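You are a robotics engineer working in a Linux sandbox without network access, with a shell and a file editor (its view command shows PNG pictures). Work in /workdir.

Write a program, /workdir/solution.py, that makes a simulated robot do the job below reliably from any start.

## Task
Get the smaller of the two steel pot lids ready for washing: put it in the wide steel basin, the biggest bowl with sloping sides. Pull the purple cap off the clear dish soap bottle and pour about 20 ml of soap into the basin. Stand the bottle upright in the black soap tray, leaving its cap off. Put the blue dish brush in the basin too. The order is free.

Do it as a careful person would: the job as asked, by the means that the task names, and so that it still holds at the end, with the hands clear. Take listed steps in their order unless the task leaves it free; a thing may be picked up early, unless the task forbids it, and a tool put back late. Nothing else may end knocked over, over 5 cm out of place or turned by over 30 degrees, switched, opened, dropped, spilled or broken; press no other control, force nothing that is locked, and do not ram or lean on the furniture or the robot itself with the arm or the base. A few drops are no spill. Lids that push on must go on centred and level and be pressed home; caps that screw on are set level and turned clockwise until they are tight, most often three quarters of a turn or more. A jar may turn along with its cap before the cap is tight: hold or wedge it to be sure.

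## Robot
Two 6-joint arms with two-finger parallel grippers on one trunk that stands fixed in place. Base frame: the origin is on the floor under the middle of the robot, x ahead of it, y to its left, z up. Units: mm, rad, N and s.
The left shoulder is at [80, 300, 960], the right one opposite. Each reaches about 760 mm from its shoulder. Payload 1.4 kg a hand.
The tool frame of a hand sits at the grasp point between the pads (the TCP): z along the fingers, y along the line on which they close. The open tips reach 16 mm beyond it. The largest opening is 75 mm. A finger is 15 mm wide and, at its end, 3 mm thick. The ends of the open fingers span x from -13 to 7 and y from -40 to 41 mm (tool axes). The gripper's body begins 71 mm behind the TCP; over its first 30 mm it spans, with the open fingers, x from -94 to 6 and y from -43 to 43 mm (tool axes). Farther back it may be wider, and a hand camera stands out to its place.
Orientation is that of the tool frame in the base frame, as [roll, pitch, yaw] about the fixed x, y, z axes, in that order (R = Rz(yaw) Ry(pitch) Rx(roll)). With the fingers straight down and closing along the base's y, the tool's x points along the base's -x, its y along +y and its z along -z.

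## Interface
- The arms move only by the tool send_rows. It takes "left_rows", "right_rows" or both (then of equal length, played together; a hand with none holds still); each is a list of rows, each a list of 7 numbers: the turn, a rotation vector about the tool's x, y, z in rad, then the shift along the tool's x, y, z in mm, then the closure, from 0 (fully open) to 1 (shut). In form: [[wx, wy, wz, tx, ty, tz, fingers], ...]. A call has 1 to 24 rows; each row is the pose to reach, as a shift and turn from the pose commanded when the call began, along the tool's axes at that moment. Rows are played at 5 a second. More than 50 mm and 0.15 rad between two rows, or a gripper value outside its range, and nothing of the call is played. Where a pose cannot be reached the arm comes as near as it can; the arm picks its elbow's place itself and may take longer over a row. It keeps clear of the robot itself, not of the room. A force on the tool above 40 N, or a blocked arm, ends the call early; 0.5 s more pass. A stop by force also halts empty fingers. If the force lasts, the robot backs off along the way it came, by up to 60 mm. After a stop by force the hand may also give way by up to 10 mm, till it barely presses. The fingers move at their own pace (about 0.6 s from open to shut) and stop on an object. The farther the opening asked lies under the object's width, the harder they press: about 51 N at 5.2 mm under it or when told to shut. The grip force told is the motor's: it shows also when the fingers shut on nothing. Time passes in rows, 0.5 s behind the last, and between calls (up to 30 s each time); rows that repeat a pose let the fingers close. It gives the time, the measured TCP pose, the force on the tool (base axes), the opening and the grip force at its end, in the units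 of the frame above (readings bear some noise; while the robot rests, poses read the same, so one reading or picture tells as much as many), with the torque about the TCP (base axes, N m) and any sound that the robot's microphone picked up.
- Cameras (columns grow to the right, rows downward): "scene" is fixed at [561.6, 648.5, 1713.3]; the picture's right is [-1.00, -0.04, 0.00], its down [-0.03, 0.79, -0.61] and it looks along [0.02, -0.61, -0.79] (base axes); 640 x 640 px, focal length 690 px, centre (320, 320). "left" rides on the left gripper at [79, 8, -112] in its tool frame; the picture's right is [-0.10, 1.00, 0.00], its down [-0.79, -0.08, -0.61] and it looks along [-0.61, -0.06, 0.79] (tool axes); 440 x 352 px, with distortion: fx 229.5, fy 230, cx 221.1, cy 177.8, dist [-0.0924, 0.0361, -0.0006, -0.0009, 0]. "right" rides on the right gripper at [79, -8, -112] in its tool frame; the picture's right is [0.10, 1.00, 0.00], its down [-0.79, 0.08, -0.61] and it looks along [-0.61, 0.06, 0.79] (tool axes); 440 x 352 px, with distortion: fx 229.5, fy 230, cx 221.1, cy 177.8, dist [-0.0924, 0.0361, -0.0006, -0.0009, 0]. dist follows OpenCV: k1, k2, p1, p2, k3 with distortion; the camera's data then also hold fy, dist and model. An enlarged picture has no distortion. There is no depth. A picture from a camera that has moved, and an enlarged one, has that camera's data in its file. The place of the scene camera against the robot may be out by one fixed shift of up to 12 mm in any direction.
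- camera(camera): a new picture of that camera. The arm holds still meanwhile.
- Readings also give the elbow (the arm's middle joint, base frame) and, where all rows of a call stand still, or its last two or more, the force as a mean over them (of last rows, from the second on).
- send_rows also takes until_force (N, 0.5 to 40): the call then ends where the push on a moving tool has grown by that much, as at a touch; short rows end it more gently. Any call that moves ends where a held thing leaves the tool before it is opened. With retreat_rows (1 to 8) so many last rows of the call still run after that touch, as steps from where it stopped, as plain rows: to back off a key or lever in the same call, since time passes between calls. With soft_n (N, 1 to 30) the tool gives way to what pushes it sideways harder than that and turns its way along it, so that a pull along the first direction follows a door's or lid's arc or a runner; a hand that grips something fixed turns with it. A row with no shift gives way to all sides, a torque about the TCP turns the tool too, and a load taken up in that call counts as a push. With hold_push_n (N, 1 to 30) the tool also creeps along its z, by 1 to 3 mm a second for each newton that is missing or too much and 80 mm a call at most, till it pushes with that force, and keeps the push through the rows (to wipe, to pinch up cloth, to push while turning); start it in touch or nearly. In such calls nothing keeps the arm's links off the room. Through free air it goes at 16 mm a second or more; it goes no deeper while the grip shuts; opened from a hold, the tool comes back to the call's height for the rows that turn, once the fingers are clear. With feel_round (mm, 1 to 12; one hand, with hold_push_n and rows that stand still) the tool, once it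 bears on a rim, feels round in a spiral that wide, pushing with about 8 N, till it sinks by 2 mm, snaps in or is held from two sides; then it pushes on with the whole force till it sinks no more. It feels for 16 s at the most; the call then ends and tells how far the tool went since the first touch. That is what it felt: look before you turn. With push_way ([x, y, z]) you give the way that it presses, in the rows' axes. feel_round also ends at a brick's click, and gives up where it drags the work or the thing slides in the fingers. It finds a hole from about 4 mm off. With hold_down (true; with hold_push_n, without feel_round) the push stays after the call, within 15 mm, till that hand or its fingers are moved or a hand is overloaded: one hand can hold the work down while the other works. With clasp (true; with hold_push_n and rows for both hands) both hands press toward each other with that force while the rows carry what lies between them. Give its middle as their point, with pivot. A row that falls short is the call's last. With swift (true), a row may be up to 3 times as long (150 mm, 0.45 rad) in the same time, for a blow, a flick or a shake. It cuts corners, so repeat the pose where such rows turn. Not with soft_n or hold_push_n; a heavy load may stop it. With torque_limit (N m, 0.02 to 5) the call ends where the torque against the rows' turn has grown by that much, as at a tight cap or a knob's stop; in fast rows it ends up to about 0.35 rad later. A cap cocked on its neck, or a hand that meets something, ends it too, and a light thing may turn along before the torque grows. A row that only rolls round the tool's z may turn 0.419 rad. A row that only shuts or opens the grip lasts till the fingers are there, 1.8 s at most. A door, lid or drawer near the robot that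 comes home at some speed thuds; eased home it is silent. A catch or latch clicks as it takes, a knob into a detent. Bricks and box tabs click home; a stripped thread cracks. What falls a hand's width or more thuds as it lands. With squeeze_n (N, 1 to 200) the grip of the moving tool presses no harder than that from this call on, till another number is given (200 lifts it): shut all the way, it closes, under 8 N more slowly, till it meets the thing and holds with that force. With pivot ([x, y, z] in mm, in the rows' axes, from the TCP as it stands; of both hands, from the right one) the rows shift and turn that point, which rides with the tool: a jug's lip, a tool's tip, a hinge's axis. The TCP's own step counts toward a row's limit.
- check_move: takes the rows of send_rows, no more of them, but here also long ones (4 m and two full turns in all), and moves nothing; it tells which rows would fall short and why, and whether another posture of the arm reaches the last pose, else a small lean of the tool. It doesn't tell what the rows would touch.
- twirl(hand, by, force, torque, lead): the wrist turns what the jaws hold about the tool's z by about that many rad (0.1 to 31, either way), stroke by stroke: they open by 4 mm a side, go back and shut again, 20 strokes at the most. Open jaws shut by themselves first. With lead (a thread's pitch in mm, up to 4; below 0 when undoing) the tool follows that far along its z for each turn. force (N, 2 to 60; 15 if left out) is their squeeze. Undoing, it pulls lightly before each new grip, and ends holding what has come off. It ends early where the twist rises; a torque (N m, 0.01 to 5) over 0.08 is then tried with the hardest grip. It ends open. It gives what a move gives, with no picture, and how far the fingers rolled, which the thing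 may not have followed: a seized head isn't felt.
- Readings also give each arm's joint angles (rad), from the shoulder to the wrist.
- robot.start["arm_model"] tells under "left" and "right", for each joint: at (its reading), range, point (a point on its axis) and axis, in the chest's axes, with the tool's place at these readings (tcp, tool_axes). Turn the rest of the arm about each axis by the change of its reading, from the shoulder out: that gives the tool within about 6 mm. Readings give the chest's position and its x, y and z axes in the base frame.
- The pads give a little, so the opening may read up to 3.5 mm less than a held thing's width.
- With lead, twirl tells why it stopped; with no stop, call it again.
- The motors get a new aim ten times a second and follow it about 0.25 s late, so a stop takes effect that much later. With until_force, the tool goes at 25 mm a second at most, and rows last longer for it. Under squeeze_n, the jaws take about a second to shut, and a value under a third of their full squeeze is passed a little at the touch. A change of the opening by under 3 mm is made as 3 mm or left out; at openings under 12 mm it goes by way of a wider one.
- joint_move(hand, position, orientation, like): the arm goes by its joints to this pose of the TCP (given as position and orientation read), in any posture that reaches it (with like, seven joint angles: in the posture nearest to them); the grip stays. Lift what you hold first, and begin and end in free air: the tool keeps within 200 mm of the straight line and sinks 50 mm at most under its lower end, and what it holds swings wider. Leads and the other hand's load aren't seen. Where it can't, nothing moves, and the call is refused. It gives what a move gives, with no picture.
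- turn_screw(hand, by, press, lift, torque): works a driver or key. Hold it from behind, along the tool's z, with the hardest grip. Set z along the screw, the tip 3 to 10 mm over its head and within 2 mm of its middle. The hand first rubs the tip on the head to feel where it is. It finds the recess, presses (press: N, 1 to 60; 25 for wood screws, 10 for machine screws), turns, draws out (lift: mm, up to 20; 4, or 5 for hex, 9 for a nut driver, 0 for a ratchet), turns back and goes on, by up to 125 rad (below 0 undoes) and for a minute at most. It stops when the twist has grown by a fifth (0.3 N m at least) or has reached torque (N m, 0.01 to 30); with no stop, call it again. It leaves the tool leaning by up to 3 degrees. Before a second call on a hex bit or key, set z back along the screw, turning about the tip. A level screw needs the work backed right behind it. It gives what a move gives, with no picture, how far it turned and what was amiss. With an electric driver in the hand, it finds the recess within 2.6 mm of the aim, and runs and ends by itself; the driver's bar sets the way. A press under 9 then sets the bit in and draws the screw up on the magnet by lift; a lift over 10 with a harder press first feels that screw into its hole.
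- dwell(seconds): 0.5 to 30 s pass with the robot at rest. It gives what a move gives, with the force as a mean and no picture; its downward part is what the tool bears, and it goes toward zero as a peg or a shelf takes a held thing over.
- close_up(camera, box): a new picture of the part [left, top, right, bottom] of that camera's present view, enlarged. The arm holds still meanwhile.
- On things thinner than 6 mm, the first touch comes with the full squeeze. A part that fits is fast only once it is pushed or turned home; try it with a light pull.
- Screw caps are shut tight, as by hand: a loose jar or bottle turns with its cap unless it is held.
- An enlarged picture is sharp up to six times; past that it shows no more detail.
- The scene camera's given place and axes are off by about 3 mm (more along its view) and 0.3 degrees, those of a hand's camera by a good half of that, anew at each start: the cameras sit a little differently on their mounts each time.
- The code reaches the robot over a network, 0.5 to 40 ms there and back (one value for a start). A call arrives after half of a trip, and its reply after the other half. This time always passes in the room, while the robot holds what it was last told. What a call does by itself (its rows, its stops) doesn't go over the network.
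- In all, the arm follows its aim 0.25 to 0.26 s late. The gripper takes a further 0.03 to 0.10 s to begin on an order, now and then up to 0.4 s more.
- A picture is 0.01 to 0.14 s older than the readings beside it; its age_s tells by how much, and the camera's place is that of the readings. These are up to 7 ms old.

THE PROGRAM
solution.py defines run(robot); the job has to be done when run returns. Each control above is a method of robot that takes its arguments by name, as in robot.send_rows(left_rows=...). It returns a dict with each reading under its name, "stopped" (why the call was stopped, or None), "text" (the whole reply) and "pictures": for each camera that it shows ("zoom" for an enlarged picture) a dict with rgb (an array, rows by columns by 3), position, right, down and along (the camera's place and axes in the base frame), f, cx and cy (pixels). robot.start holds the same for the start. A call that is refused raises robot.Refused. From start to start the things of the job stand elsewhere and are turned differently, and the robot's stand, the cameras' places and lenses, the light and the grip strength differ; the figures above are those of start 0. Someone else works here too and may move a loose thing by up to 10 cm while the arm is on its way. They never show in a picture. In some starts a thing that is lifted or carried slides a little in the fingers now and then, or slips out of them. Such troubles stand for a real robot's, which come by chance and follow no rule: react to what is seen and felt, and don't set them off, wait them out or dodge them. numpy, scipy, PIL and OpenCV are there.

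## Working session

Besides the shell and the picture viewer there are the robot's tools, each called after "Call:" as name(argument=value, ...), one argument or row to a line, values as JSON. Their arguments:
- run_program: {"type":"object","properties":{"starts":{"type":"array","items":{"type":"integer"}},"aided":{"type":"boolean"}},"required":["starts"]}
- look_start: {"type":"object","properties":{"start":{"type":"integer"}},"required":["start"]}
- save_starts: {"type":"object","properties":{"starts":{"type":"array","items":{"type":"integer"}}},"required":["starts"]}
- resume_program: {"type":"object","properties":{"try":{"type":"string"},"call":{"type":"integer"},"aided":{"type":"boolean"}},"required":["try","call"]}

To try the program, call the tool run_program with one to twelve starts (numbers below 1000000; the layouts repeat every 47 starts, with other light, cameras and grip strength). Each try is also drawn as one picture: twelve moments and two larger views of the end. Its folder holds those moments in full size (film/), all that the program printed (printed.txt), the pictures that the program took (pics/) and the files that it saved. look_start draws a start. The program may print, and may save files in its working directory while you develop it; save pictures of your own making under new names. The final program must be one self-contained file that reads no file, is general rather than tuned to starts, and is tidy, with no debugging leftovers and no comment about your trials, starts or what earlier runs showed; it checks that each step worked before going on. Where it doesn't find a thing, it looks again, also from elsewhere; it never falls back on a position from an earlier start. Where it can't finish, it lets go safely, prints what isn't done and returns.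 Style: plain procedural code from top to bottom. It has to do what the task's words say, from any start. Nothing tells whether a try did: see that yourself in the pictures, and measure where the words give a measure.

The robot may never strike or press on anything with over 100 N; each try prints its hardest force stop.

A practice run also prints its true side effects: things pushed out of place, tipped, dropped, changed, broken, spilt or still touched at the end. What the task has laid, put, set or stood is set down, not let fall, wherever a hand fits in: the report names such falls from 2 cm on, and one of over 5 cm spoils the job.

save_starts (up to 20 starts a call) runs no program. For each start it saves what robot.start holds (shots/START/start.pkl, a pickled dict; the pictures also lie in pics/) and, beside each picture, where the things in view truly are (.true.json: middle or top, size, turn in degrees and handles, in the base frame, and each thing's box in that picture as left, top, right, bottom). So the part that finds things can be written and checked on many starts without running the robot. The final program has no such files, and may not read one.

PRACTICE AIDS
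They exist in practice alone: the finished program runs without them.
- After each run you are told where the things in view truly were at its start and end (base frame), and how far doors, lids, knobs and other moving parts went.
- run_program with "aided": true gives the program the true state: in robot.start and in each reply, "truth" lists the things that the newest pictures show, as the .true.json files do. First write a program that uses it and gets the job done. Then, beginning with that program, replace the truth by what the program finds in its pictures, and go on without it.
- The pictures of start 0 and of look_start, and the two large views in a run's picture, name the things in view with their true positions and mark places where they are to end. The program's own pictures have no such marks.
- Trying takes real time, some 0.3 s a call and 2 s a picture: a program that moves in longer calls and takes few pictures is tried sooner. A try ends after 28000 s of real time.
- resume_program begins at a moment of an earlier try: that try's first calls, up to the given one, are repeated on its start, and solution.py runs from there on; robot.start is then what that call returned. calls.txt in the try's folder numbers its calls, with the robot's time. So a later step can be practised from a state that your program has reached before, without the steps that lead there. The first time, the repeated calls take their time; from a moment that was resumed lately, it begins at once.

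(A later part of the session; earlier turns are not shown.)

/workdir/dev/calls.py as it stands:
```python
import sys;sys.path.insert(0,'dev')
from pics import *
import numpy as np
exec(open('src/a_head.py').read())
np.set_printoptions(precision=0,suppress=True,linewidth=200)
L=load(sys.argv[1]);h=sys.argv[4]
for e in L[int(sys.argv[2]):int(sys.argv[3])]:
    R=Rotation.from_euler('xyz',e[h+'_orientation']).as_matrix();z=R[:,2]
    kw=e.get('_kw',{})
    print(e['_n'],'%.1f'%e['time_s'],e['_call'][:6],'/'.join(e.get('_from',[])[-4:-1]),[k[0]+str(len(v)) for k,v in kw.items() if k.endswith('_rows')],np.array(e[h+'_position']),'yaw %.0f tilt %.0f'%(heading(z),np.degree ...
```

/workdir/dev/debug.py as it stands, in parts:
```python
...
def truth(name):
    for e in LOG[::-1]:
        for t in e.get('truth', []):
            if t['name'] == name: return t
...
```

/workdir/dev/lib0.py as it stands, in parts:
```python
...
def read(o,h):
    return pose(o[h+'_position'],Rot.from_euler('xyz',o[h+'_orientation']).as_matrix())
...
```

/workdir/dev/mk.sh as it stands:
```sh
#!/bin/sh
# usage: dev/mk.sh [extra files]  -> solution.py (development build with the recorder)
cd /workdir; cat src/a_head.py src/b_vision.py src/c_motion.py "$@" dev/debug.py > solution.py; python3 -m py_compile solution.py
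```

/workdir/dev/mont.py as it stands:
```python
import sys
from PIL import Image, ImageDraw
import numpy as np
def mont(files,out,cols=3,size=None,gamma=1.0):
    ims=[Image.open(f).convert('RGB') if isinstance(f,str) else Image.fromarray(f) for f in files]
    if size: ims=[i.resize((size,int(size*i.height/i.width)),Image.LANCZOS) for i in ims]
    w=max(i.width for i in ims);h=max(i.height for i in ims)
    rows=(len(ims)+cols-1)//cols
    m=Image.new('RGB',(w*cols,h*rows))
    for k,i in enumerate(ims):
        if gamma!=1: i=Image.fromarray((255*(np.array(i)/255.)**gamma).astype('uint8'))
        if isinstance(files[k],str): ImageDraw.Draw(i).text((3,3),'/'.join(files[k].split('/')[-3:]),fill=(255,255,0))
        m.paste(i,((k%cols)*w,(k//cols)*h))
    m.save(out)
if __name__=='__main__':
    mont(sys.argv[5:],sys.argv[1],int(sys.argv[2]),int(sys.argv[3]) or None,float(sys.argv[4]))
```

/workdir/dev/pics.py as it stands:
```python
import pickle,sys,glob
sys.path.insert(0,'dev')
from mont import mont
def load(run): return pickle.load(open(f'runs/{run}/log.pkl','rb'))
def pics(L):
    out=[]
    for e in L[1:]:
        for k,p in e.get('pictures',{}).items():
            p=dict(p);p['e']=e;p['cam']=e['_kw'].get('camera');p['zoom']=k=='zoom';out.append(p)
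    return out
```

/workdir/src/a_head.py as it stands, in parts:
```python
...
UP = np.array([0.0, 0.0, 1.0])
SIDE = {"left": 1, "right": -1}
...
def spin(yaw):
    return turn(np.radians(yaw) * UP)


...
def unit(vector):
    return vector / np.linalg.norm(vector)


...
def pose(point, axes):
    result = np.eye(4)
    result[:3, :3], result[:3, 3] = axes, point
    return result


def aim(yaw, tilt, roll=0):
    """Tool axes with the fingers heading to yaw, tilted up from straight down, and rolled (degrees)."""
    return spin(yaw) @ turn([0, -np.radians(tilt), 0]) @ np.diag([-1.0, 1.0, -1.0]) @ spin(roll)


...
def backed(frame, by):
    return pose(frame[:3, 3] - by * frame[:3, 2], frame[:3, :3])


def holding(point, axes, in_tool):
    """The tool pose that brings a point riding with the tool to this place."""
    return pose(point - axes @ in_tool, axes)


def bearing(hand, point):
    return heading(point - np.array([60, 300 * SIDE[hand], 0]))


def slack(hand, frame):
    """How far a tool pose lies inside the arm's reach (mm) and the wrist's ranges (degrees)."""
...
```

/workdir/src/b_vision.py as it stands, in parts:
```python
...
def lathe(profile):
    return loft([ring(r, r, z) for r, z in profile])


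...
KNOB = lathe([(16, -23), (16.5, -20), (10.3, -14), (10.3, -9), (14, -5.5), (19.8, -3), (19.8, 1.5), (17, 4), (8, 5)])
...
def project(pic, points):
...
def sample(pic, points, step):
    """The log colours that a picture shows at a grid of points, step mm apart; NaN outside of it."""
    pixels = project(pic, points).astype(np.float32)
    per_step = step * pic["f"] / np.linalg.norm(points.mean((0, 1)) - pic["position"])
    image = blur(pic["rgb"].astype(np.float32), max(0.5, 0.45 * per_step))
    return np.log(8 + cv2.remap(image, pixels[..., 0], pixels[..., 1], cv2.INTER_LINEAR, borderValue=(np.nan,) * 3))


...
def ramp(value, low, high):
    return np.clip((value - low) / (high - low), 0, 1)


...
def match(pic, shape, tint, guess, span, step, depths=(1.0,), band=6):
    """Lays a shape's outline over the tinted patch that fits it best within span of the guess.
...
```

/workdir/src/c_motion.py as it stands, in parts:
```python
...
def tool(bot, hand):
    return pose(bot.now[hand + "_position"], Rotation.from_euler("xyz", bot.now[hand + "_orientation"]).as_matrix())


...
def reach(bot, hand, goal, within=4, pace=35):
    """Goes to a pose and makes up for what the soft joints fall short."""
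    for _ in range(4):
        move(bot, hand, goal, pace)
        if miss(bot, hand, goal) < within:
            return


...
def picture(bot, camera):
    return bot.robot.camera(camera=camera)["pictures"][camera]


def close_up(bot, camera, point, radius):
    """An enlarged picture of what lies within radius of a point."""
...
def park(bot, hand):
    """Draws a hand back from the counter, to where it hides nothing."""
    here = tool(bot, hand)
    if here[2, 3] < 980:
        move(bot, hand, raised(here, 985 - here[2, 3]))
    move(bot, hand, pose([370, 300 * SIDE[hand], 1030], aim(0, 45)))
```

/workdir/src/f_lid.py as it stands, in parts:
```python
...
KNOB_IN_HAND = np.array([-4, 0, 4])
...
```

View /workdir/view/a.png

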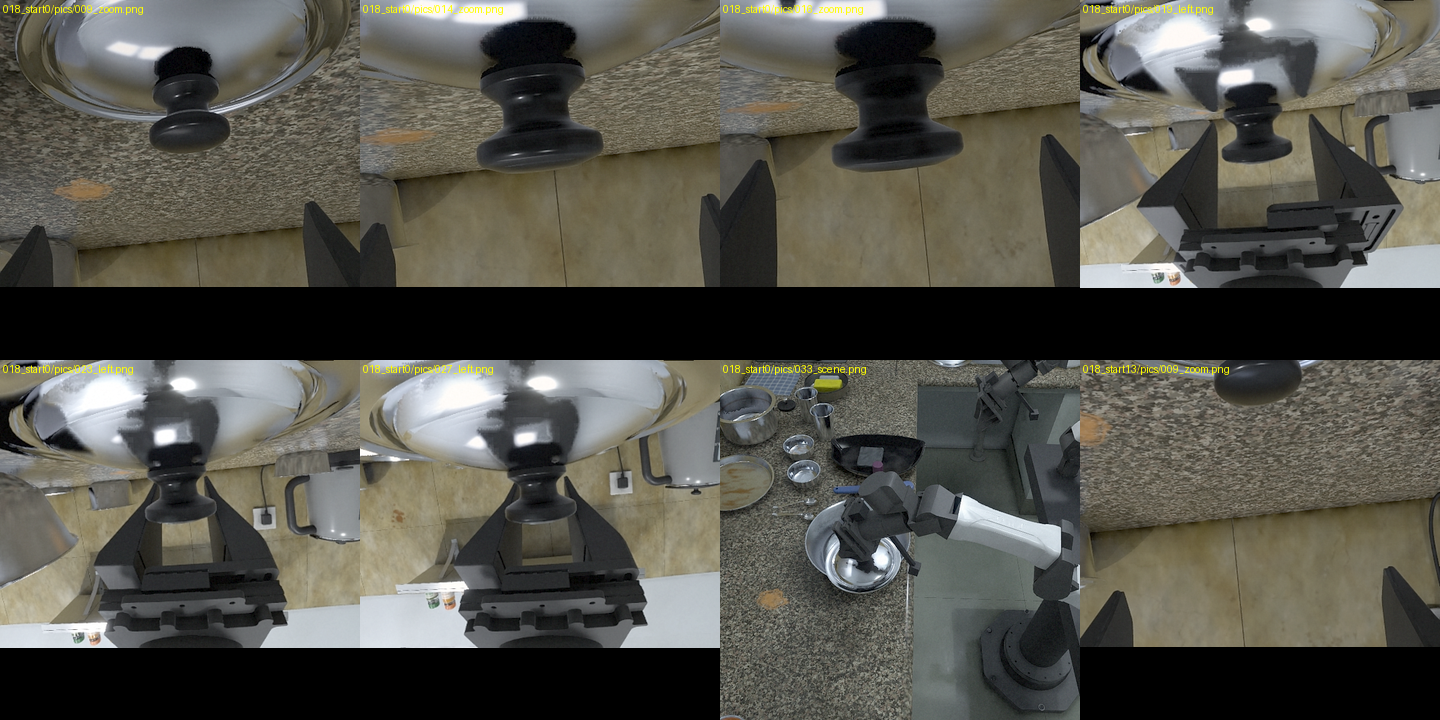

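```bash
cd /workdir; python3 dev/calls.py 018_start13 5 40 left; python3 - <<'E'
exec(open('/workdir/src/a_head.py').read())
def least(hand,p,it):
    for th in range(20,100):
        if slack(hand,holding(p,aim(bearing(hand,p),th),np.array(it)))>=6: return th
    return 99
for b in [(640,110),(690,110),(690,60),(740,110),(755,154),(740,60)]:
    for s in (0,15,30):
        y=bearing('left',np.r_[b,0])
        print(b,s,[least('left',np.r_[b,z]+spin(y)@[-s,0,0],[-4,0,4]) for z in (925,950,975,1000,1015,1030)])
E
python3 - <<'E'
import sys;sys.path.insert(0,'/workdir/dev')
from pics import *
import os;os.chdir('/workdir')
L=load('018_start13');print(L[7]['text'][:600]);print(L[8]['_kw'])
E
```

```text
5 6.1 camera run/take_lid/find [] [ 371.  300. 1035.] yaw -0 tilt 45 w 74.9 g 0.1 F [ 2. -1.  2.] 
6 6.1 camera run/take_lid/find [] [ 371.  300. 1035.] yaw -0 tilt 45 w 74.9 g 0.1 F [ 2. -1.  2.] 
7 9.2 send_r take_lid/reach/move ['l10'] [697. 325. 983.] yaw 2 tilt 48 w 74.9 g 0.0 F [-2. -1.  1.] 
8 9.2 close_ run/take_lid/sight [] [697. 325. 983.] yaw 2 tilt 48 w 74.9 g 0.0 F [-2. -1.  1.] 
(640, 110) 0 [37, 40, 42, 45, 46, 48]
(640, 110) 15 [34, 36, 39, 42, 43, 45]
(640, 110) 30 [31, 33, 36, 39, 40, 42]
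(690, 110) 0 [48, 50, 52, 55, 56, 58]
(690, 110) 15 [45, 47, 49, 52, 53, 55]
(690, 110) 30 [41, 43, 46, 48, 50, 52]
(690, 60) 0 [52, 54, 56, 59, 60, 62]
(690, 60) 15 [48, 50, 53, 55, 57, 58]
(690, 60) 30 [45, 47, 49, 52, 53, 55]
(740, 110) 0 [60, 62, 64, 67, 68, 70]
(740, 110) 15 [56, 58, 60, 63, 64, 66]
(740, 110) 30 [52, 54, 57, 59, 61, 62]
(755, 154) 0 [61, 63, 65, 68, 69, 71]
(755, 154) 15 [57, 59, 61, 64, 65, 67]
(755, 154) 30 [53, 55, 58, 60, 62, 63]
(740, 60) 0 [65, 66, 69, 71, 72, 74]
(740, 60) 15 [60, 62, 64, 67, 68, 70]
(740, 60) 30 [56, 58, 60, 63, 64, 66]
time_s: 9.2
left_position: [697.3, 324.7, 982.6]
left_orientation: [3.138, 0.838, -3.107]
left_wrist_force: [-1.6, -0.6, 1.3]
left_torque: [0.01, -0.01, -0.01]
left_gripper_width: 74.9
left_gripper_force: 0.0
left_joint angles: [-0.038, 1.119, 0.0, 0.281, 0.904, 1.571, -0.003]
left_elbow: [317.1, 310.1, 1075.0]
right_position: [372.1, -300.6, 1036.6]
right_orientation: [-3.138, 0.796, -3.136]
right_wrist_force: [2.0, -0.2, 2.2]
right_torque: [0.0, 0.04, 0.03]
right_gripper_width: 74.9
right_gripper_force: 0.0
right_joint angles: [-0.002, -0.384, 0.0, 2.07, 0.66, 1.569, -0.005]
right_elbow: [-1
{'camera': 'left', 'box': [145, 51, 302, 177]}
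```

```bash
cd /workdir; python3 - <<'E'
import sys;sys.path.insert(0,'dev')
from pics import *
exec(open('src/a_head.py').read());exec(open('src/b_vision.py').read())
for r in ('018_start0','018_start13'):
    L=load(r);p=L[8]['pictures']['zoom'];print(L[8]['_kw'],{k:np.round(v,2) for k,v in p.items() if k!='rgb'})
    k=[t for t in L[8]['truth'] if 'lid' in t['name']];print(k)
    print(project(p,np.r_[k[0]['centre'][:2],908]) if k else None)
E
python3 dev/mont.py view/a.png 3 440 0.7 runs/018_start13/pics/009_zoom.png runs/018_start13/pics/007_scene.png runs/018_start0/pics/009_zoom.png
```

```text
{'camera': 'left', 'box': [147, 53, 302, 177]} {'position': array([ 400.3,  311.4, 1000.6]), 'right': array([0.05, 1.  , 0.07]), 'down': array([ 0.08, -0.08,  0.99]), 'along': array([ 1.  , -0.05, -0.08]), 'f': np.float64(628.4), 'cx': np.float64(209.7), 'cy': np.float64(352.7), 'age_s': np.float64(0.03)}
[{'name': 'small steel lid', 'centre': [653.0, 311.0, 887.0], 'size': [166.0, 166.0, 53.0], 'yaw': -163.0, 'tilt': 0, 'foot_top_z': [860.0, 913.0], 'handles': [[653.0, 311.0, 906.0]]}]
[224.34362705 179.29739936]
{'camera': 'left', 'box': [145, 51, 302, 177]} {'position': array([560.5, 327.5, 998.7]), 'right': array([0.03, 1.  , 0.07]), 'down': array([ 0.08, -0.08,  0.99]), 'along': array([ 1.  , -0.02, -0.08]), 'f': np.float64(617.8), 'cx': np.float64(212.7), 'cy': np.float64(352.7), 'age_s': np.float64(0.04)}
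[{'name': 'small steel lid', 'centre': [810.0, 334.0, 887.0], 'size': [166.0, 166.0, 53.0], 'yaw': -105.0, 'tilt': 0, 'foot_top_z': [860.0, 913.0], 'handles': [[810.0, 334.0, 906.0]]}]
[228.72510198 179.71948201]
```

View /workdir/view/a.png

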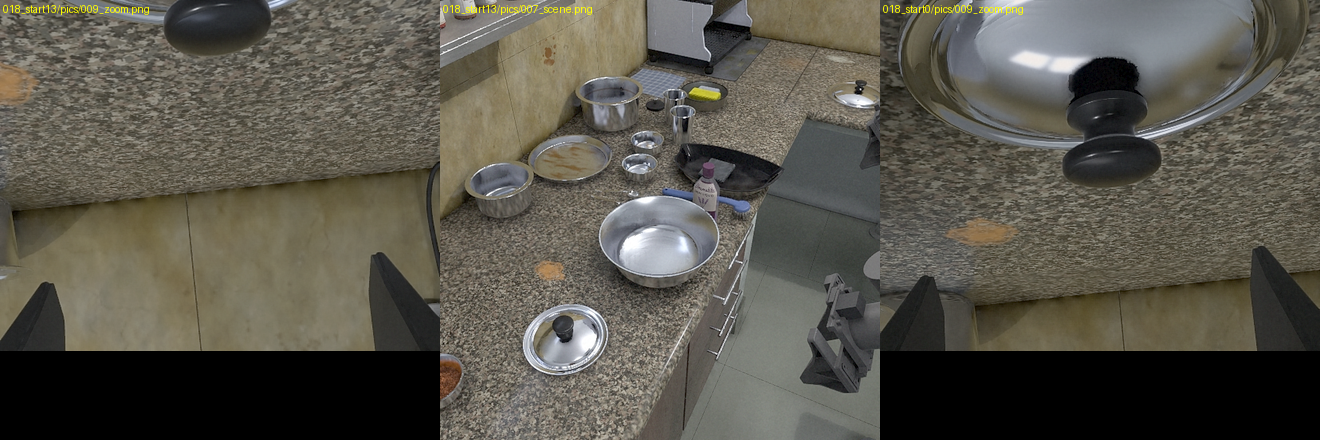

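```bash
cd /workdir
cat > dev/x5.py <<'E'


def run(robot):
    bot = SimpleNamespace(robot=robot, now=robot.start, closure={"left": 0.0, "right": 0.0})
    bot.first = {hand: tool(bot, hand) for hand in SIDE}
    seen = np.r_[truth("small steel lid")["centre"][:2], 908]
    brush = np.r_[np.array(truth("dish brush")["centre"][:2]) + [-97, 0], 889]
    for hand in SIDE: park(bot, hand)
    yaw = bearing("left", seen)
    reach(bot, "left", pose(seen + spin(yaw) @ [-130, 0, 90], aim(yaw, 42)), 12)
    picture(bot, "left"); close_up(bot, "left", seen, 125)
    for back in (85, 55):
        reach(bot, "left", backed(holding(seen, aim(yaw, 57), KNOB_IN_HAND), back), 5, 25)
        close_up(bot, "left", seen, 70)
    park(bot, "left")
    reach(bot, "right", pose(brush + [-90, -10, 110], aim(0, 35)), 12)
    picture(bot, "right"); close_up(bot, "right", brush, 125)
    for back in (85, 55):
        reach(bot, "right", backed(pose(brush + [40, 0, 4], aim(0, 45)), back), 5, 25)
        close_up(bot, "right", brush + [30, 0, 0], 90)
E
dev/mk.sh src/d_find.py src/e_bottle.py src/f_lid.py dev/x5.py
```

```text
(no output)
```

Call:
run_program(
  starts=[1,4,7,13,17,26],
  aided=true,
)

```text
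start 1: the program ran to its end; ended at 19 s after 23 calls; force stops 0; side effects: none; picture: runs/019_start1/film.png
truly, at the start (base frame, mm): small steel lid middle [671.0, 386.0, 887.0], turned 141.0 degrees; steel basin middle [640.0, 60.0, 905.0], turned -180.0 degrees; dish soap bottle middle [599.0, -101.0, 942.0], turned 179.0 degrees; black soap tray top [620.0, -320.0, 863.0], turned 180.0 degrees; dish brush middle [620.0, -180.0, 880.0], turned -180.0 degrees; soap tray middle [625.0, -319.0, 877.0], turned 180.0 degrees; kitchen scale tare button middle [564.0, 625.0, 879.0], slid to -0.0 (shut 0.0, open 2.0); scouring pad middle [646.0, -329.0, 870.0]; bottle cap middle [599.0, -101.0, 1015.0], turned 179.0 degrees; kitchen scale middle [650.0, 680.0, 869.0], turned -90.0 degrees; top drawer middle [779.0, -195.0, 724.0], slid to -0.0 (shut 0.0, open 515.0); steel tumbler middle [810.0, -450.0, 911.0], turned 180.0 degrees; small steel bowl middle [840.0, -225.0, 880.0], turned -180.0 degrees
truly, at the end (base frame, mm): small steel lid middle [671.0, 386.0, 887.0], turned 141.0 degrees; steel basin middle [640.0, 60.0, 905.0], turned -180.0 degrees; dish soap bottle middle [599.0, -101.0, 942.0], turned 179.0 degrees; black soap tray top [620.0, -320.0, 863.0], turned 180.0 degrees; dish brush middle [620.0, -180.0, 880.0], turned -180.0 degrees; bottle cap middle [599.0, -101.0, 1015.0], turned 179.0 degrees; soap tray middle [625.0, -319.0, 877.0], turned 180.0 degrees; scouring pad middle [646.0, -329.0, 870.0]; teaspoon middle [850.0, -120.0, 867.0], turned -170.0 degrees; top drawer middle [779.0, -195.0, 724.0], slid to -0.0 (shut 0.0, open 515.0); small steel bowl middle [840.0, -225.0, 880.0], turned -180.0 degrees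; teaspoon middle [845.0, -75.0, 867.0], turned 174.0 degrees; steel tumbler middle [810.0, -450.0, 911.0], turned 180.0 degrees; small steel bowl middle [880.0, -350.0, 880.0], turned -180.0 degrees; kitchen scale tare button middle [564.0, 625.0, 879.0], slid to -0.0 (shut 0.0, open 2.0); second drawer middle [779.0, -195.0, 579.0], slid to 0.0 (shut 0.0, open 515.0)
truly, parts that move: kitchen scale tare button slides from 0 (shut) to 2 (open) mm: -0 at the start, -0 to -0 on the way, -0 at the end; top drawer slides from 0 (shut) to 515 (open) mm: -0 at the start, -0 to -0 on the way, -0 at the end; kettle switch turns from 0 (shut) to 14 (open) degrees: 0 at the start, 0 to 0 on the way, 0 at the end; second drawer slides from 0 (shut) to 515 (open) mm: 0 at the start, 0 to 0 on the way, 0 at the end

start 4: the program ran to its end; ended at 20 s after 21 calls; force stops 0; side effects: dish soap/cap is still touched; picture: runs/019_start4/film.png
truly, at the start (base frame, mm): small steel lid middle [723.0, 447.0, 887.0], turned 42.0 degrees; steel basin middle [740.0, 110.0, 905.0], turned -180.0 degrees; dish soap bottle middle [654.0, -61.0, 942.0], turned -174.0 degrees; black soap tray top [720.0, -270.0, 863.0], turned 180.0 degrees; dish brush middle [720.0, -130.0, 880.0], turned -180.0 degrees; soap tray middle [725.0, -269.0, 877.0], turned 180.0 degrees; scouring pad middle [746.0, -279.0, 870.0]; kitchen scale tare button middle [664.0, 675.0, 879.0], slid to -0.0 (shut 0.0, open 2.0); bottle cap middle [654.0, -61.0, 1015.0], turned -174.0 degrees
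truly, at the end (base frame, mm): small steel lid middle [723.0, 447.0, 887.0], turned 42.0 degrees; steel basin middle [740.0, 110.0, 905.0], turned -180.0 degrees; dish soap bottle middle [657.0, -60.0, 943.0], turned -174.0 degrees; black soap tray top [720.0, -270.0, 863.0], turned 180.0 degrees; dish brush middle [782.0, -120.0, 880.0], turned -180.0 degrees; bottle cap middle [660.0, -59.0, 1016.0], turned -174.0 degrees; soap tray middle [725.0, -269.0, 877.0], turned 180.0 degrees; scouring pad middle [746.0, -279.0, 870.0]; teaspoon middle [950.0, -70.0, 867.0], turned -170.0 degrees; teaspoon middle [945.0, -25.0, 867.0], turned 174.0 degrees; small steel bowl middle [940.0, -175.0, 880.0], turned -180.0 degrees; top drawer middle [879.0, -145.0, 724.0], slid to -0.0 (shut 0.0, open 515.0); steel tumbler middle [910.0, -400.0, 911.0], turned 180.0 degrees; small steel bowl middle [980.0, -300.0, 880.0], turned -180.0 degrees
truly, parts that move: kitchen scale tare button slides from 0 (shut) to 2 (open) mm: -0 at the start, -0 to -0 on the way, -0 at the end; kettle switch turns from 0 (shut) to 14 (open) degrees: 0 at the start, 0 to 0 on the way, 0 at the end; top drawer slides from 0 (shut) to 515 (open) mm: -0 at the start, -0 to -0 on the way, -0 at the end; second drawer slides from 0 (shut) to 515 (open) mm: 0 at the start, 0 to 0 on the way, 0 at the end

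start 7: the program ran to its end; ended at 20 s after 22 calls; force stops 0; side effects: none; picture: runs/019_start7/film.png
truly, at the start (base frame, mm): small steel lid middle [723.0, 396.0, 887.0], turned -8.0 degrees; steel basin middle [690.0, 160.0, 905.0], turned -180.0 degrees; dish soap bottle middle [650.0, -20.0, 942.0], turned 180.0 degrees; black soap tray top [670.0, -220.0, 863.0], turned 180.0 degrees; dish brush middle [670.0, -80.0, 880.0], turned -180.0 degrees; soap tray middle [675.0, -219.0, 877.0], turned 180.0 degrees; scouring pad middle [696.0, -229.0, 870.0]; kitchen scale tare button middle [614.0, 725.0, 879.0], slid to -0.0 (shut 0.0, open 2.0); bottle cap middle [650.0, -20.0, 1015.0], turned 180.0 degrees; kitchen scale middle [700.0, 780.0, 869.0], turned -90.0 degrees
truly, at the end (base frame, mm): small steel lid middle [723.0, 396.0, 887.0], turned -8.0 degrees; steel basin middle [690.0, 160.0, 905.0], turned -180.0 degrees; dish soap bottle middle [650.0, -20.0, 942.0], turned 180.0 degrees; black soap tray top [670.0, -220.0, 863.0], turned 180.0 degrees; dish brush middle [670.0, -80.0, 880.0], turned -180.0 degrees; bottle cap middle [650.0, -20.0, 1015.0], turned 180.0 degrees; soap tray middle [675.0, -219.0, 877.0], turned 180.0 degrees; scouring pad middle [696.0, -229.0, 870.0]; teaspoon middle [900.0, -20.0, 867.0], turned -170.0 degrees; small steel bowl middle [890.0, -125.0, 880.0], turned -180.0 degrees; top drawer middle [829.0, -95.0, 724.0], slid to -0.0 (shut 0.0, open 515.0); teaspoon middle [895.0, 25.0, 867.0], turned 174.0 degrees; steel tumbler middle [860.0, -350.0, 911.0], turned 180.0 degrees; small steel bowl middle [930.0, -250.0, 880.0], turned -180.0 degrees; second drawer middle [829.0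, -95.0, 579.0], slid to 0.0 (shut 0.0, open 515.0)
truly, parts that move: kitchen scale tare button slides from 0 (shut) to 2 (open) mm: -0 at the start, -0 to -0 on the way, -0 at the end; kettle switch turns from 0 (shut) to 14 (open) degrees: 0 at the start, 0 to 0 on the way, 0 at the end; top drawer slides from 0 (shut) to 515 (open) mm: -0 at the start, -0 to -0 on the way, -0 at the end; second drawer slides from 0 (shut) to 515 (open) mm: 0 at the start, 0 to 0 on the way, 0 at the end

start 13: the program ran to its end; ended at 24 s after 27 calls; force stops 0; side effects: none; picture: runs/019_start13/film.png
truly, at the start (base frame, mm): small steel lid middle [810.0, 334.0, 887.0], turned -105.0 degrees; steel basin middle [740.0, 60.0, 905.0], turned -180.0 degrees; dish soap bottle middle [700.0, -120.0, 942.0], turned 180.0 degrees; black soap tray top [720.0, -320.0, 863.0], turned 180.0 degrees; dish brush middle [720.0, -180.0, 880.0], turned -180.0 degrees; soap tray middle [725.0, -319.0, 877.0], turned 180.0 degrees; scouring pad middle [746.0, -329.0, 870.0]; bottle cap middle [700.0, -120.0, 1015.0], turned 180.0 degrees
truly, at the end (base frame, mm): small steel lid middle [810.0, 334.0, 887.0], turned -105.0 degrees; steel basin middle [740.0, 60.0, 905.0], turned -180.0 degrees; dish soap bottle middle [700.0, -120.0, 942.0], turned 180.0 degrees; black soap tray top [720.0, -320.0, 863.0], turned 180.0 degrees; dish brush middle [720.0, -180.0, 880.0], turned -180.0 degrees; bottle cap middle [700.0, -120.0, 1015.0], turned 180.0 degrees; soap tray middle [725.0, -319.0, 877.0], turned 180.0 degrees; scouring pad middle [746.0, -329.0, 870.0]; teaspoon middle [950.0, -120.0, 867.0], turned -170.0 degrees; teaspoon middle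 [945.0, -75.0, 867.0], turned 174.0 degrees; small steel bowl middle [940.0, -225.0, 880.0], turned -180.0 degrees; top drawer middle [879.0, -195.0, 724.0], slid to -0.0 (shut 0.0, open 515.0); steel tumbler middle [910.0, -450.0, 911.0], turned 180.0 degrees; small steel bowl middle [980.0, -350.0, 880.0], turned -180.0 degrees; second drawer middle [879.0, -195.0, 579.0], slid to 0.0 (shut 0.0, open 515.0)
truly, parts that move: kettle switch turns from 0 (shut) to 14 (open) degrees: 0 at the start, 0 to 0 on the way, 0 at the end; top drawer slides from 0 (shut) to 515 (open) mm: -0 at the start, -0 to -0 on the way, -0 at the end; second drawer slides from 0 (shut) to 515 (open) mm: 0 at the start, 0 to 0 on the way, 0 at the end

start 17: the program ran to its end; ended at 21 s after 23 calls; force stops 0; side effects: dish soap/cap is still touched; picture: runs/019_start17/film.png
truly, at the start (base frame, mm): small steel lid middle [745.0, 323.0, 887.0], turned -64.0 degrees; steel basin middle [690.0, 60.0, 905.0], turned -180.0 degrees; dish soap bottle middle [597.0, -112.0, 942.0], turned 167.0 degrees; black soap tray top [670.0, -320.0, 863.0], turned 180.0 degrees; dish brush middle [670.0, -180.0, 880.0], turned -180.0 degrees; soap tray middle [675.0, -319.0, 877.0], turned 180.0 degrees; scouring pad middle [696.0, -329.0, 870.0]; bottle cap middle [597.0, -112.0, 1015.0], turned 167.0 degrees
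truly, at the end (base frame, mm): small steel lid middle [745.0, 323.0, 887.0], turned -64.0 degrees; steel basin middle [690.0, 60.0, 905.0], turned -180.0 degrees; dish soap bottle middle [598.0, -110.0, 942.0], turned 167.0 degrees; black soap tray top [670.0, -320.0, 863.0], turned 180.0 degrees; dish brush middle [670.0, -180.0, 880.0], turned -180.0 degrees; bottle cap middle [599.0, -109.0, 1016.0], turned 167.0 degrees; soap tray middle [675.0, -319.0, 877.0], turned 180.0 degrees; scouring pad middle [696.0, -329.0, 870.0]; teaspoon middle [900.0, -120.0, 867.0], turned -170.0 degrees; teaspoon middle [895.0, -75.0, 867.0], turned 174.0 degrees; small steel bowl middle [890.0, -225.0, 880.0], turned -180.0 degrees; steel tumbler middle [860.0, -450.0, 911.0], turned 180.0 degrees; small steel bowl middle [930.0, -350.0, 880.0], turned -180.0 degrees; second drawer middle [829.0, -195.0, 579.0], slid to 0.0 (shut 0.0, open 515.0)
truly, parts that move: kettle switch turns from 0 (shut) to 14 (open) degrees: 0 at the start, 0 to 0 on the way, 0 at the end; top drawer slides from 0 (shut) to 515 (open) mm: -0 at the start, -0 to -0 on the way, -0 at the end; second drawer slides from 0 (shut) to 515 (open) mm: 0 at the start, 0 to 0 on the way, 0 at the end

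start 26: the program ran to its end; ended at 19 s after 22 calls; force stops 0; side effects: none; picture: runs/019_start26/film.png
truly, at the start (base frame, mm): small steel lid middle [672.0, 404.0, 887.0], turned -97.0 degrees; steel basin middle [640.0, 110.0, 905.0], turned -180.0 degrees; dish soap bottle middle [600.0, -70.0, 942.0], turned 180.0 degrees; black soap tray top [620.0, -270.0, 863.0], turned 180.0 degrees; dish brush middle [620.0, -130.0, 880.0], turned -180.0 degrees; soap tray middle [625.0, -269.0, 877.0], turned 180.0 degrees; scouring pad middle [646.0, -279.0, 870.0]; bottle cap middle [600.0, -70.0, 1015.0], turned 180.0 degrees; kitchen scale middle [650.0, 730.0, 869.0], turned -90.0 degrees; steel tumbler middle [810.0, -400.0, 911.0], turned 180.0 degrees; top drawer middle [779.0, -145.0, 724.0], slid to -0.0 (shut 0.0, open 515.0)
truly, at the end (base frame, mm): small steel lid middle [672.0, 404.0, 887.0], turned -97.0 degrees; steel basin middle [640.0, 110.0, 905.0], turned -180.0 degrees; dish soap bottle middle [600.0, -70.0, 942.0], turned 180.0 degrees; black soap tray top [620.0, -270.0, 863.0], turned 180.0 degrees; dish brush middle [620.0, -130.0, 880.0], turned -180.0 degrees; bottle cap middle [600.0, -70.0, 1015.0], turned 180.0 degrees; soap tray middle [625.0, -269.0, 877.0], turned 180.0 degrees; scouring pad middle [646.0, -279.0, 870.0]; teaspoon middle [850.0, -70.0, 867.0], turned -170.0 degrees; small steel bowl middle [840.0, -175.0, 880.0], turned -180.0 degrees; teaspoon middle [845.0, -25.0, 867.0], turned 174.0 degrees; top drawer middle [779.0, -145.0, 724.0], slid to -0.0 (shut 0.0, open 515.0); steel tumbler middle [810.0, -400.0, 911.0], turned 180.0 degrees; small steel bowl middle [880.0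, -300.0, 880.0], turned -180.0 degrees
truly, parts that move: top drawer slides from 0 (shut) to 515 (open) mm: -0 at the start, -0 to -0 on the way, -0 at the end; kettle switch turns from 0 (shut) to 14 (open) degrees: 0 at the start, 0 to 0 on the way, 0 at the end; second drawer slides from 0 (shut) to 515 (open) mm: 0 at the start, 0 to 0 on the way, 0 at the end
```

```bash
cd /workdir; cat > dev/t15.py <<'E'
import sys;sys.path.insert(0,'dev')
from pics import *
ims=[]
for s in (1,4,7,13,17,26):
    P=pics(load(f'019_start{s}'))
    ims+=[P[i]['rgb'] for i in (1,3,4,6,7)]
mont(ims,'view/a.png',5,280,0.8)
E
python3 dev/t15.py
```

```text
(no output)
```

View /workdir/view/a.png

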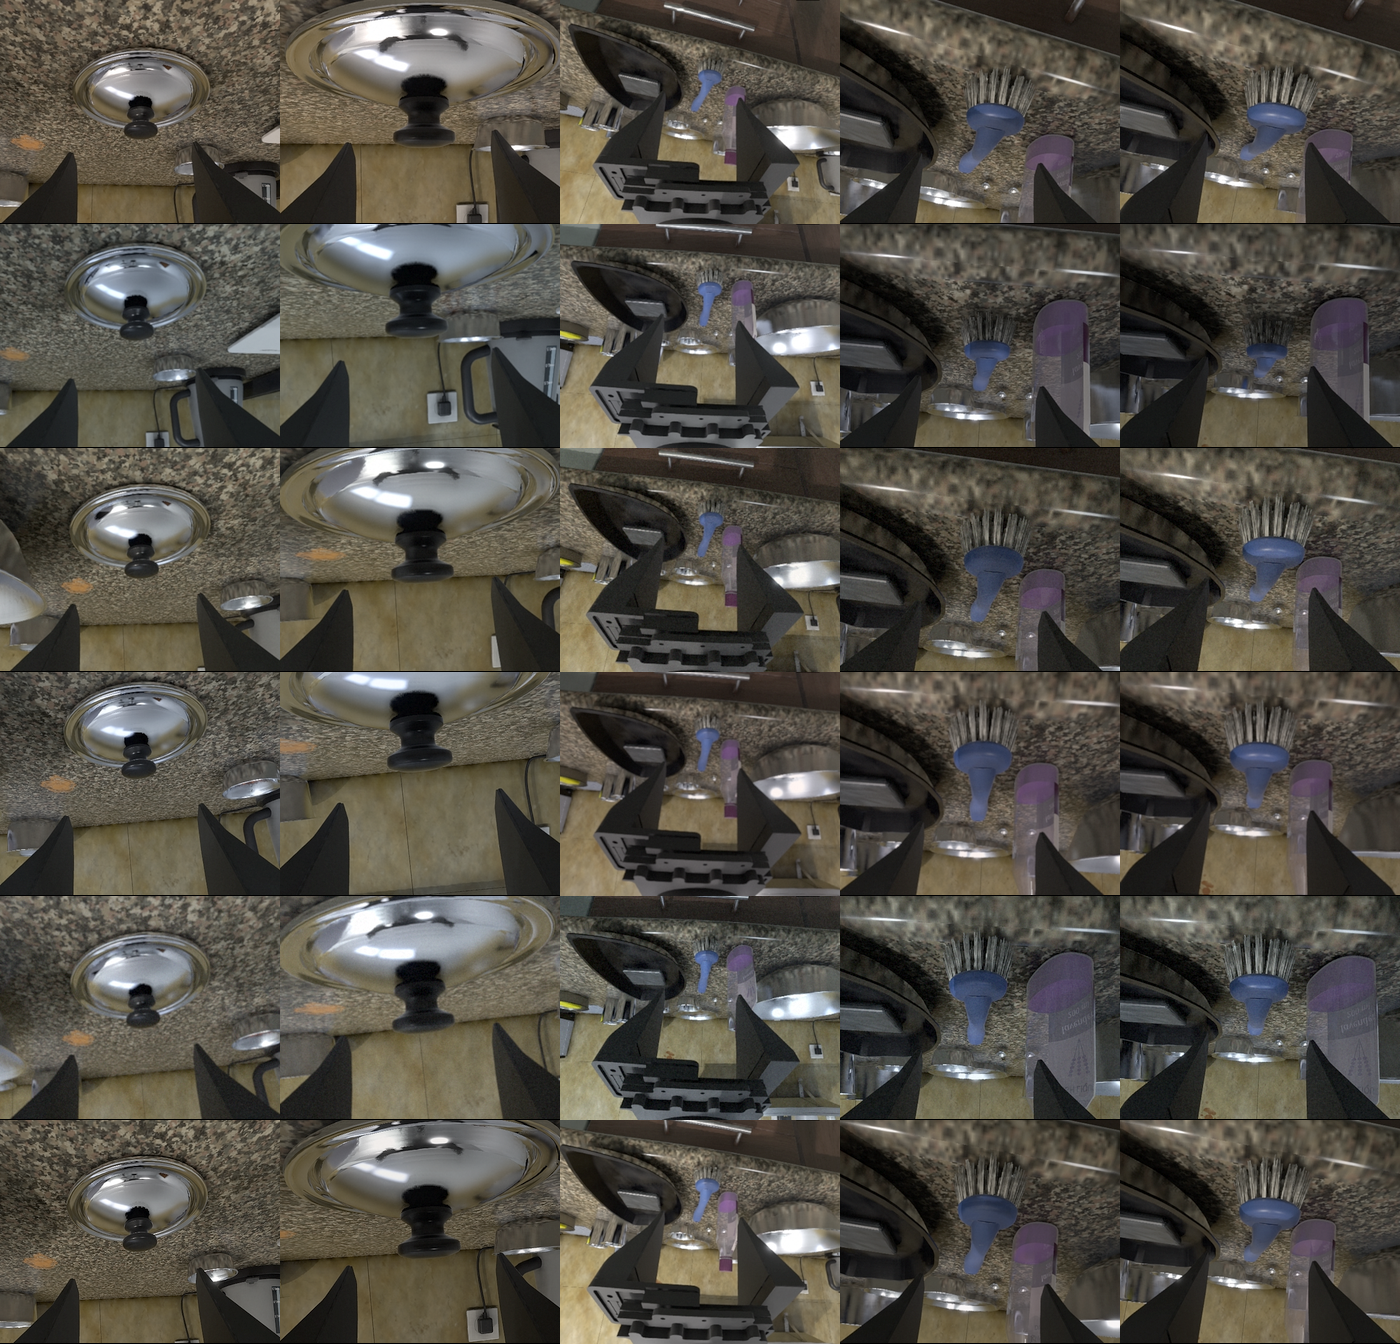

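```bash
cd /workdir; cat > dev/t16.py <<'E'
import sys;sys.path.insert(0,'dev')
from pics import *
exec(open('src/a_head.py').read());exec(open('src/b_vision.py').read())
np.set_printoptions(precision=1,suppress=True,linewidth=200)
def sight(pic,shape,tint,guess,size,span):
    play = np.clip(1.2 * span / np.linalg.norm(guess - pic["position"]), 0.08, 0.3)
    rough, f0 = match(pic, shape, tint, guess, span, size / 20, 1 + play * np.linspace(-1, 1, 7), band=4)
    place, fit = match(pic, shape, tint, rough, 4, size / 45, np.linspace(0.92, 1.08, 7), band=5)
    return place,fit
prof=[(16, -23), (16.5, -20), (10.3, -14), (10.3, -9), (14, -5.5), (19.8, -3), (19.8, 1.5), (17, 4), (8, 5)]
K2=lathe([(10,-34),(15.5,-30)]+prof)
def dk(lo,hi): return lambda c:1-ramp(c.mean(-1),lo,hi)
D={s:pics(load(f'019_start{s}')) for s in (1,4,7,13,17,26)}
if __name__=='__main__':
  for name,sh,ti in [('K dark',KNOB,dark),('K2 dark',K2,dark),('K2 3.3 4.5',K2,dk(3.3,4.5)),('K2 3.5 4.2',K2,dk(3.5,4.2)),('K2 3.2 4.0',K2,dk(3.2,4.0))]:
    print(name)
    for s,P in D.items():
        t=[t for t in load(f'019_start{s}')[0]['truth'] if 'lid' in t['name']][0];g=np.r_[t['centre'][:2],908]
        out=[];at=g
        for i,span in ((1,100),(2,40),(3,25)):
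            at,f=sight(P[i],sh,ti,at,25,span);out.append('%s %.2f'%(at-g,f))
        print('  ',s,*out)
E
python3 dev/t16.py
```

```text
K dark
   1 [ 52.6   9.3 -21.4] 0.43 [22.6  6.1 14.2] 0.48 [25.2  5.7 13.6] 0.34
   4 [ 45.    7.5 -54.3] 0.51 [ 30.8   6.2 -15. ] 0.46 [ 40.9   6.6 -13.2] 0.33
   7 [ 47.9   9.  -32.4] 0.37 [-3.3  3.3  7.7] 0.59 [3.7 2.3 6.8] 0.50
   13 [ 92.1   4.6 -98.1] 0.42 [ 94.3   2.8 -59.7] 0.49 [ 96.7   7.8 -68.9] 0.40
   17 [ 58.2   4.2 -37.3] 0.37 [19.8  1.   6.7] 0.46 [7.5 0.8 7.9] 0.49
   26 [ 98.2  16.9 -65.9] 0.45 [ 76.   16.4 -48.5] 0.48 [133.   28.6 -43.3] 0.41
K2 dark
   1 [-15.    0.5  23.9] 0.51 [-12.8   1.9  17.3] 0.58 [-6.9  2.  13.8] 0.53
   4 [ 13.9   0.3 -16.8] 0.52 [-14.3  -2.1  -6.3] 0.52 [-5.1 -1.7 -8.4] 0.49
   7 [8.5 3.1 4.3] 0.51 [-14.4   2.5   9.1] 0.56 [-9.2  1.1  6.9] 0.51
   13 [  4.8   0.1 -23.6] 0.51 [-2.5  1.3  2.4] 0.58 [-15.2   0.7 -15.4] 0.52
   17 [-3.6  2.7 10.6] 0.51 [-14.4   1.1  10.1] 0.58 [-10.    0.8   8.3] 0.51
   26 [10.7  1.6  3.6] 0.53 [-15.5   2.1  11.5] 0.56 [-4.5  4.6  6.9] 0.51
K2 3.3 4.5
   1 [-18.3   0.5  25.4] 0.53 [-12.8   1.9  17.3] 0.62 [-7.6  1.9 13.9] 0.56
   4 [ 11.   -0.2 -15.3] 0.57 [  8.8   1.4 -10.4] 0.59 [-5.6 -1.8 -8.3] 0.54
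   7 [7.5 2.9 4.8] 0.58 [-13.8   2.5   8.9] 0.60 [-9.5  1.1  7. ] 0.56
   13 [  5.3   0.  -23.9] 0.57 [-2.4  1.3  2.3] 0.60 [-15.3   0.7 -15.4] 0.56
   17 [10.5  3.2  5.1] 0.58 [-13.8   1.   10. ] 0.61 [-9.8  0.7  8.1] 0.55
   26 [5.9 0.9 5.7] 0.60 [7.4 5.7 8.7] 0.62 [-12.3   3.4   9.4] 0.56
K2 3.5 4.2
   1 [ 0.1  1.  18.6] 0.56 [-11.2   2.2  17. ] 0.63 [-7.2  2.  14. ] 0.56
   4 [ 10.1  -0.3 -15.1] 0.63 [  9.7   1.6 -10.7] 0.63 [-5.5 -1.8 -8.1] 0.55
   7 [8.7 3.2 4.1] 0.65 [8.9 5.  5.8] 0.65 [-8.9  1.3  7.1] 0.58
   13 [  4.2   0.1 -23.5] 0.62 [-0.9  1.4  1.9] 0.61 [-14.2   0.7 -15.5] 0.60
   17 [13.4  3.4  3.6] 0.64 [7.1 1.5 7.7] 0.63 [-6.2  0.8  7.1] 0.54
   26 [4.5 0.7 6.3] 0.67 [2.4 4.9 9.5] 0.68 [-11.9   3.5   9.7] 0.62
K2 3.2 4.0
   1 [-14.2   1.2  23.4] 0.53 [-9.3  2.5 16.4] 0.53 [-1.6  2.6 12.6] 0.50
   4 [ 17.2   0.9 -18.8] 0.59 [ 14.7   2.4 -11.9] 0.54 [  4.6   0.  -11.9] 0.49
   7 [16.   4.   0.9] 0.56 [13.8  5.4  4.8] 0.54 [-3.2  1.8  5.2] 0.50
   13 [ 10.7   0.2 -26.8] 0.56 [1.4 1.2 1.1] 0.51 [-12.9   0.6 -16.1] 0.50
   17 [22.2  3.5 -0.4] 0.54 [12.8  1.4  6.9] 0.50 [5.7 0.8 3.6] 0.54
   26 [10.   1.4  3.7] 0.60 [10.   5.9  8. ] 0.61 [8.9 6.6 8.5] 0.55
```

```bash
cd /workdir; cat > dev/t17.py <<'E'
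exec(open('dev/t16.py').read().split("if __name__")[0])
ims=[]
for s,P in D.items():
    t=[t for t in load(f'019_start{s}')[0]['truth'] if 'lid' in t['name']][0];g=np.r_[t['centre'][:2],908]
    p=P[3];at,f=sight(p,K2,dk(3.5,4.2),g,25,40)
    eye=p['position'];along=unit(at-eye);right=unit(np.cross(along,UP));down=np.cross(along,right)
    u,v=np.meshgrid(np.arange(-30,30,.2),np.arange(-15,45,.2))
    c=sample(p,at+u[...,None]*right+v[...,None]*down,.2)
    im=(np.nan_to_num((c-2.2)/3).clip(0,1)*255).astype('uint8').copy()
    m=np.zeros(im.shape[:2],np.uint8);d=np.linalg.norm(at-eye)
    for part in K2:
        q=part+at-eye;xy=(q@np.c_[right,down])*(d/(q@along))[:,None]
        cv2.fillConvexPoly(m,cv2.convexHull(((xy+[30,15])*5).astype(np.int32)),255)
    cv2.drawContours(im,cv2.findContours(m,0,1)[0],-1,(255,0,0),1);ims.append(im)
    print(s,np.degrees(np.arcsin(along[2])),c[75,150],c[20,20],c[220,150])
mont(ims,'view/a.png',3)
E
python3 dev/t17.py
```

```text
1 -3.354562387994363 [2.9 2.8 2.8] [4.2 4.  3.5] [2.5 2.5 2.5]
4 -8.603395510997396 [2.9 3.1 3.1] [4.8 4.9 5. ] [2.2 2.2 2.4]
7 -5.099276409725486 [2.8 2.9 2.9] [4.4 4.2 3.8] [2.5 2.5 2.6]
13 -10.82456375112576 [2.8 2.9 3. ] [4.3 4.2 3.8] [2.3 2.3 2.5]
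17 -3.9177824227432083 [2.9 3.1 3.1] [4.6 4.5 4.1] [2.5 2.6 2.7]
26 -4.389494599246831 [2.7 2.7 2.7] [4.1 4.  3.6] [2.3 2.4 2.4]
```

View /workdir/view/a.png

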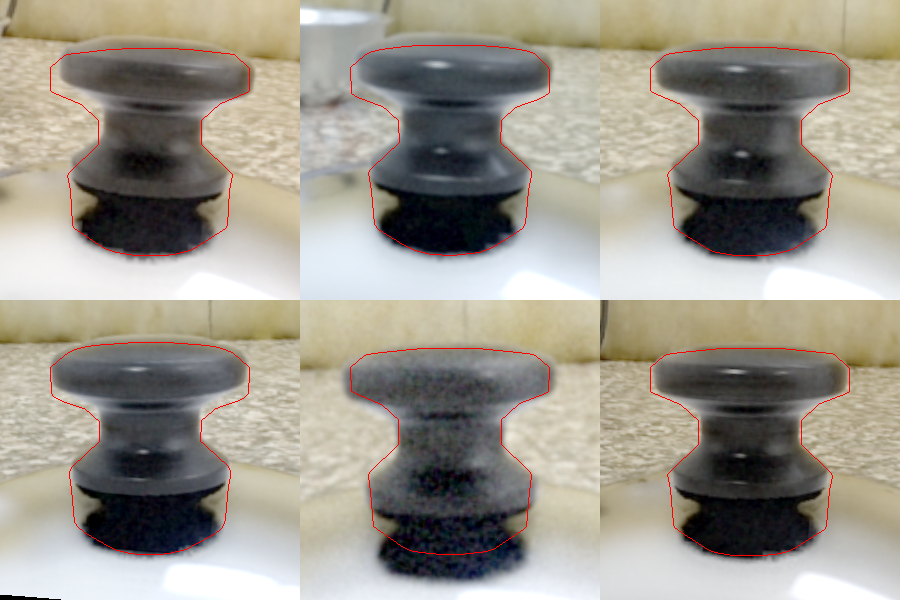

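```bash
cd /workdir; cat > dev/t18.py <<'E'
exec(open('dev/t16.py').read().split("if __name__")[0])
prof=[(9,-34),(14,-31),(11.5,-25),(15.5,-22.5),(16,-19.5),(9.8,-13),(9.8,-7),(13,-4.5),(19.6,-2),(19.6,3),(16,5.5),(8,6.5)]
K3=lathe(prof)
def sight(pic,shape,tint,guess,size,span):
    play = np.clip(1.2 * span / np.linalg.norm(guess - pic["position"]), 0.08, 0.3)
    rough, f0 = match(pic, shape, tint, guess, span, size / 20, 1 + play * np.linspace(-1, 1, 7), band=4)
    place, fit = match(pic, shape, tint, rough, 5, size / 45, np.linspace(0.9, 1.1, 9), band=5)
    return place,fit
for name,sh,ti in [('3.4 4.2',K3,dk(3.4,4.2)),('3.5 4.0',K3,dk(3.5,4.0)),('3.3 3.9',K3,dk(3.3,3.9)),('3.6 4.3',K3,dk(3.6,4.3))]:
    print(name)
    for s,P in D.items():
        t=[t for t in load(f'019_start{s}')[0]['truth'] if 'lid' in t['name']][0];g=np.r_[t['centre'][:2],908]
        out=[];at=g
        for i,span in ((1,100),(2,40),(3,25)):
            at,f=sight(P[i],sh,ti,at,25,span);out.append('%s %.2f'%(at-g,f))
        print('  ',s,*out)
E
python3 dev/t18.py
```

```text
3.4 4.2
   1 [-9.3  0.9 20.9] 0.66 [-9.7  2.4 15.9] 0.70 [-5.2  2.2 13.1] 0.65
   4 [  4.9  -1.2 -13.6] 0.63 [-11.4  -1.7  -7.8] 0.69 [-5.5 -1.8 -8.5] 0.62
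   7 [-0.6  2.2  6.9] 0.70 [-11.6   2.8   7.7] 0.76 [-8.1  1.3  6.3] 0.72
   13 [-11.5  -0.4 -17.4] 0.61 [0.7 1.5 0.8] 0.70 [-14.    0.8 -16.3] 0.65
   17 [-0.3  2.8  8.2] 0.69 [-10.4   1.1   8.4] 0.75 [-8.2  0.8  7.2] 0.69
   26 [-2.4 -0.4  8.1] 0.71 [-12.5   2.7  10.3] 0.76 [-11.    3.7   8.7] 0.74
3.5 4.0
   1 [-7.4  1.1 20.1] 0.67 [-7.7  2.7 15.4] 0.70 [-4.4  2.3 12.9] 0.66
   4 [  6.6  -0.9 -14.6] 0.64 [-9.2 -1.4 -8.6] 0.69 [-4.8 -1.7 -8.7] 0.62
   7 [1.3 2.5 5.9] 0.70 [-9.3  3.1  7. ] 0.74 [-6.9  1.5  6. ] 0.72
   13 [-12.1  -0.4 -17.4] 0.62 [1.9 1.5 0.4] 0.68 [-13.3   0.8 -16.5] 0.68
   17 [5.2 3.  5.7] 0.69 [-8.8  1.1  7.9] 0.72 [-6.3  0.8  6.7] 0.65
   26 [-1.  -0.2  7.5] 0.73 [-11.6   2.8  10. ] 0.77 [-10.2   3.8   8.6] 0.74
3.3 3.9
   1 [-6.3  1.3 19.3] 0.62 [-6.   2.9 14.9] 0.65 [-2.5  2.6 12.5] 0.60
   4 [ 13.    0.1 -17.9] 0.58 [-7.6 -1.1 -9.3] 0.65 [-2.9 -1.3 -9.3] 0.57
   7 [2.6 2.6 5.2] 0.63 [-7.5  3.2  6.3] 0.69 [-5.3  1.6  5.6] 0.67
   13 [-12.9  -0.5 -17.6] 0.56 [ 3.5  1.5 -0.1] 0.63 [-11.6   0.7 -17.1] 0.64
   17 [5.4 2.8 5.2] 0.60 [-7.2  1.   7.5] 0.66 [-4.2  0.7  6.1] 0.57
   26 [2.2 0.2 6. ] 0.66 [-9.7  3.1  9.5] 0.73 [-8.6  4.   8.3] 0.72
3.6 4.3
   1 [-12.    0.5  22.2] 0.67 [-11.4   2.1  16.3] 0.71 [-6.6  2.  13.3] 0.65
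   4 [  0.4  -2.1 -11.3] 0.63 [-13.4  -2.1  -7.2] 0.70 [-6.7 -2.1 -8.3] 0.65
   7 [-3.2  2.   8.1] 0.72 [-12.6   2.6   7.9] 0.78 [-9.7  1.1  6.6] 0.72
   13 [-15.1  -0.4 -15.4] 0.64 [-0.6  1.5  1.2] 0.71 [-15.3   0.8 -15.9] 0.65
   17 [-3.   2.9  9.6] 0.73 [-11.8   1.2   8.7] 0.76 [-9.3  0.9  7.4] 0.73
   26 [-4.8 -0.7  9.3] 0.71 [-14.1   2.5  10.7] 0.76 [-13.3   3.4   9.2] 0.72
```

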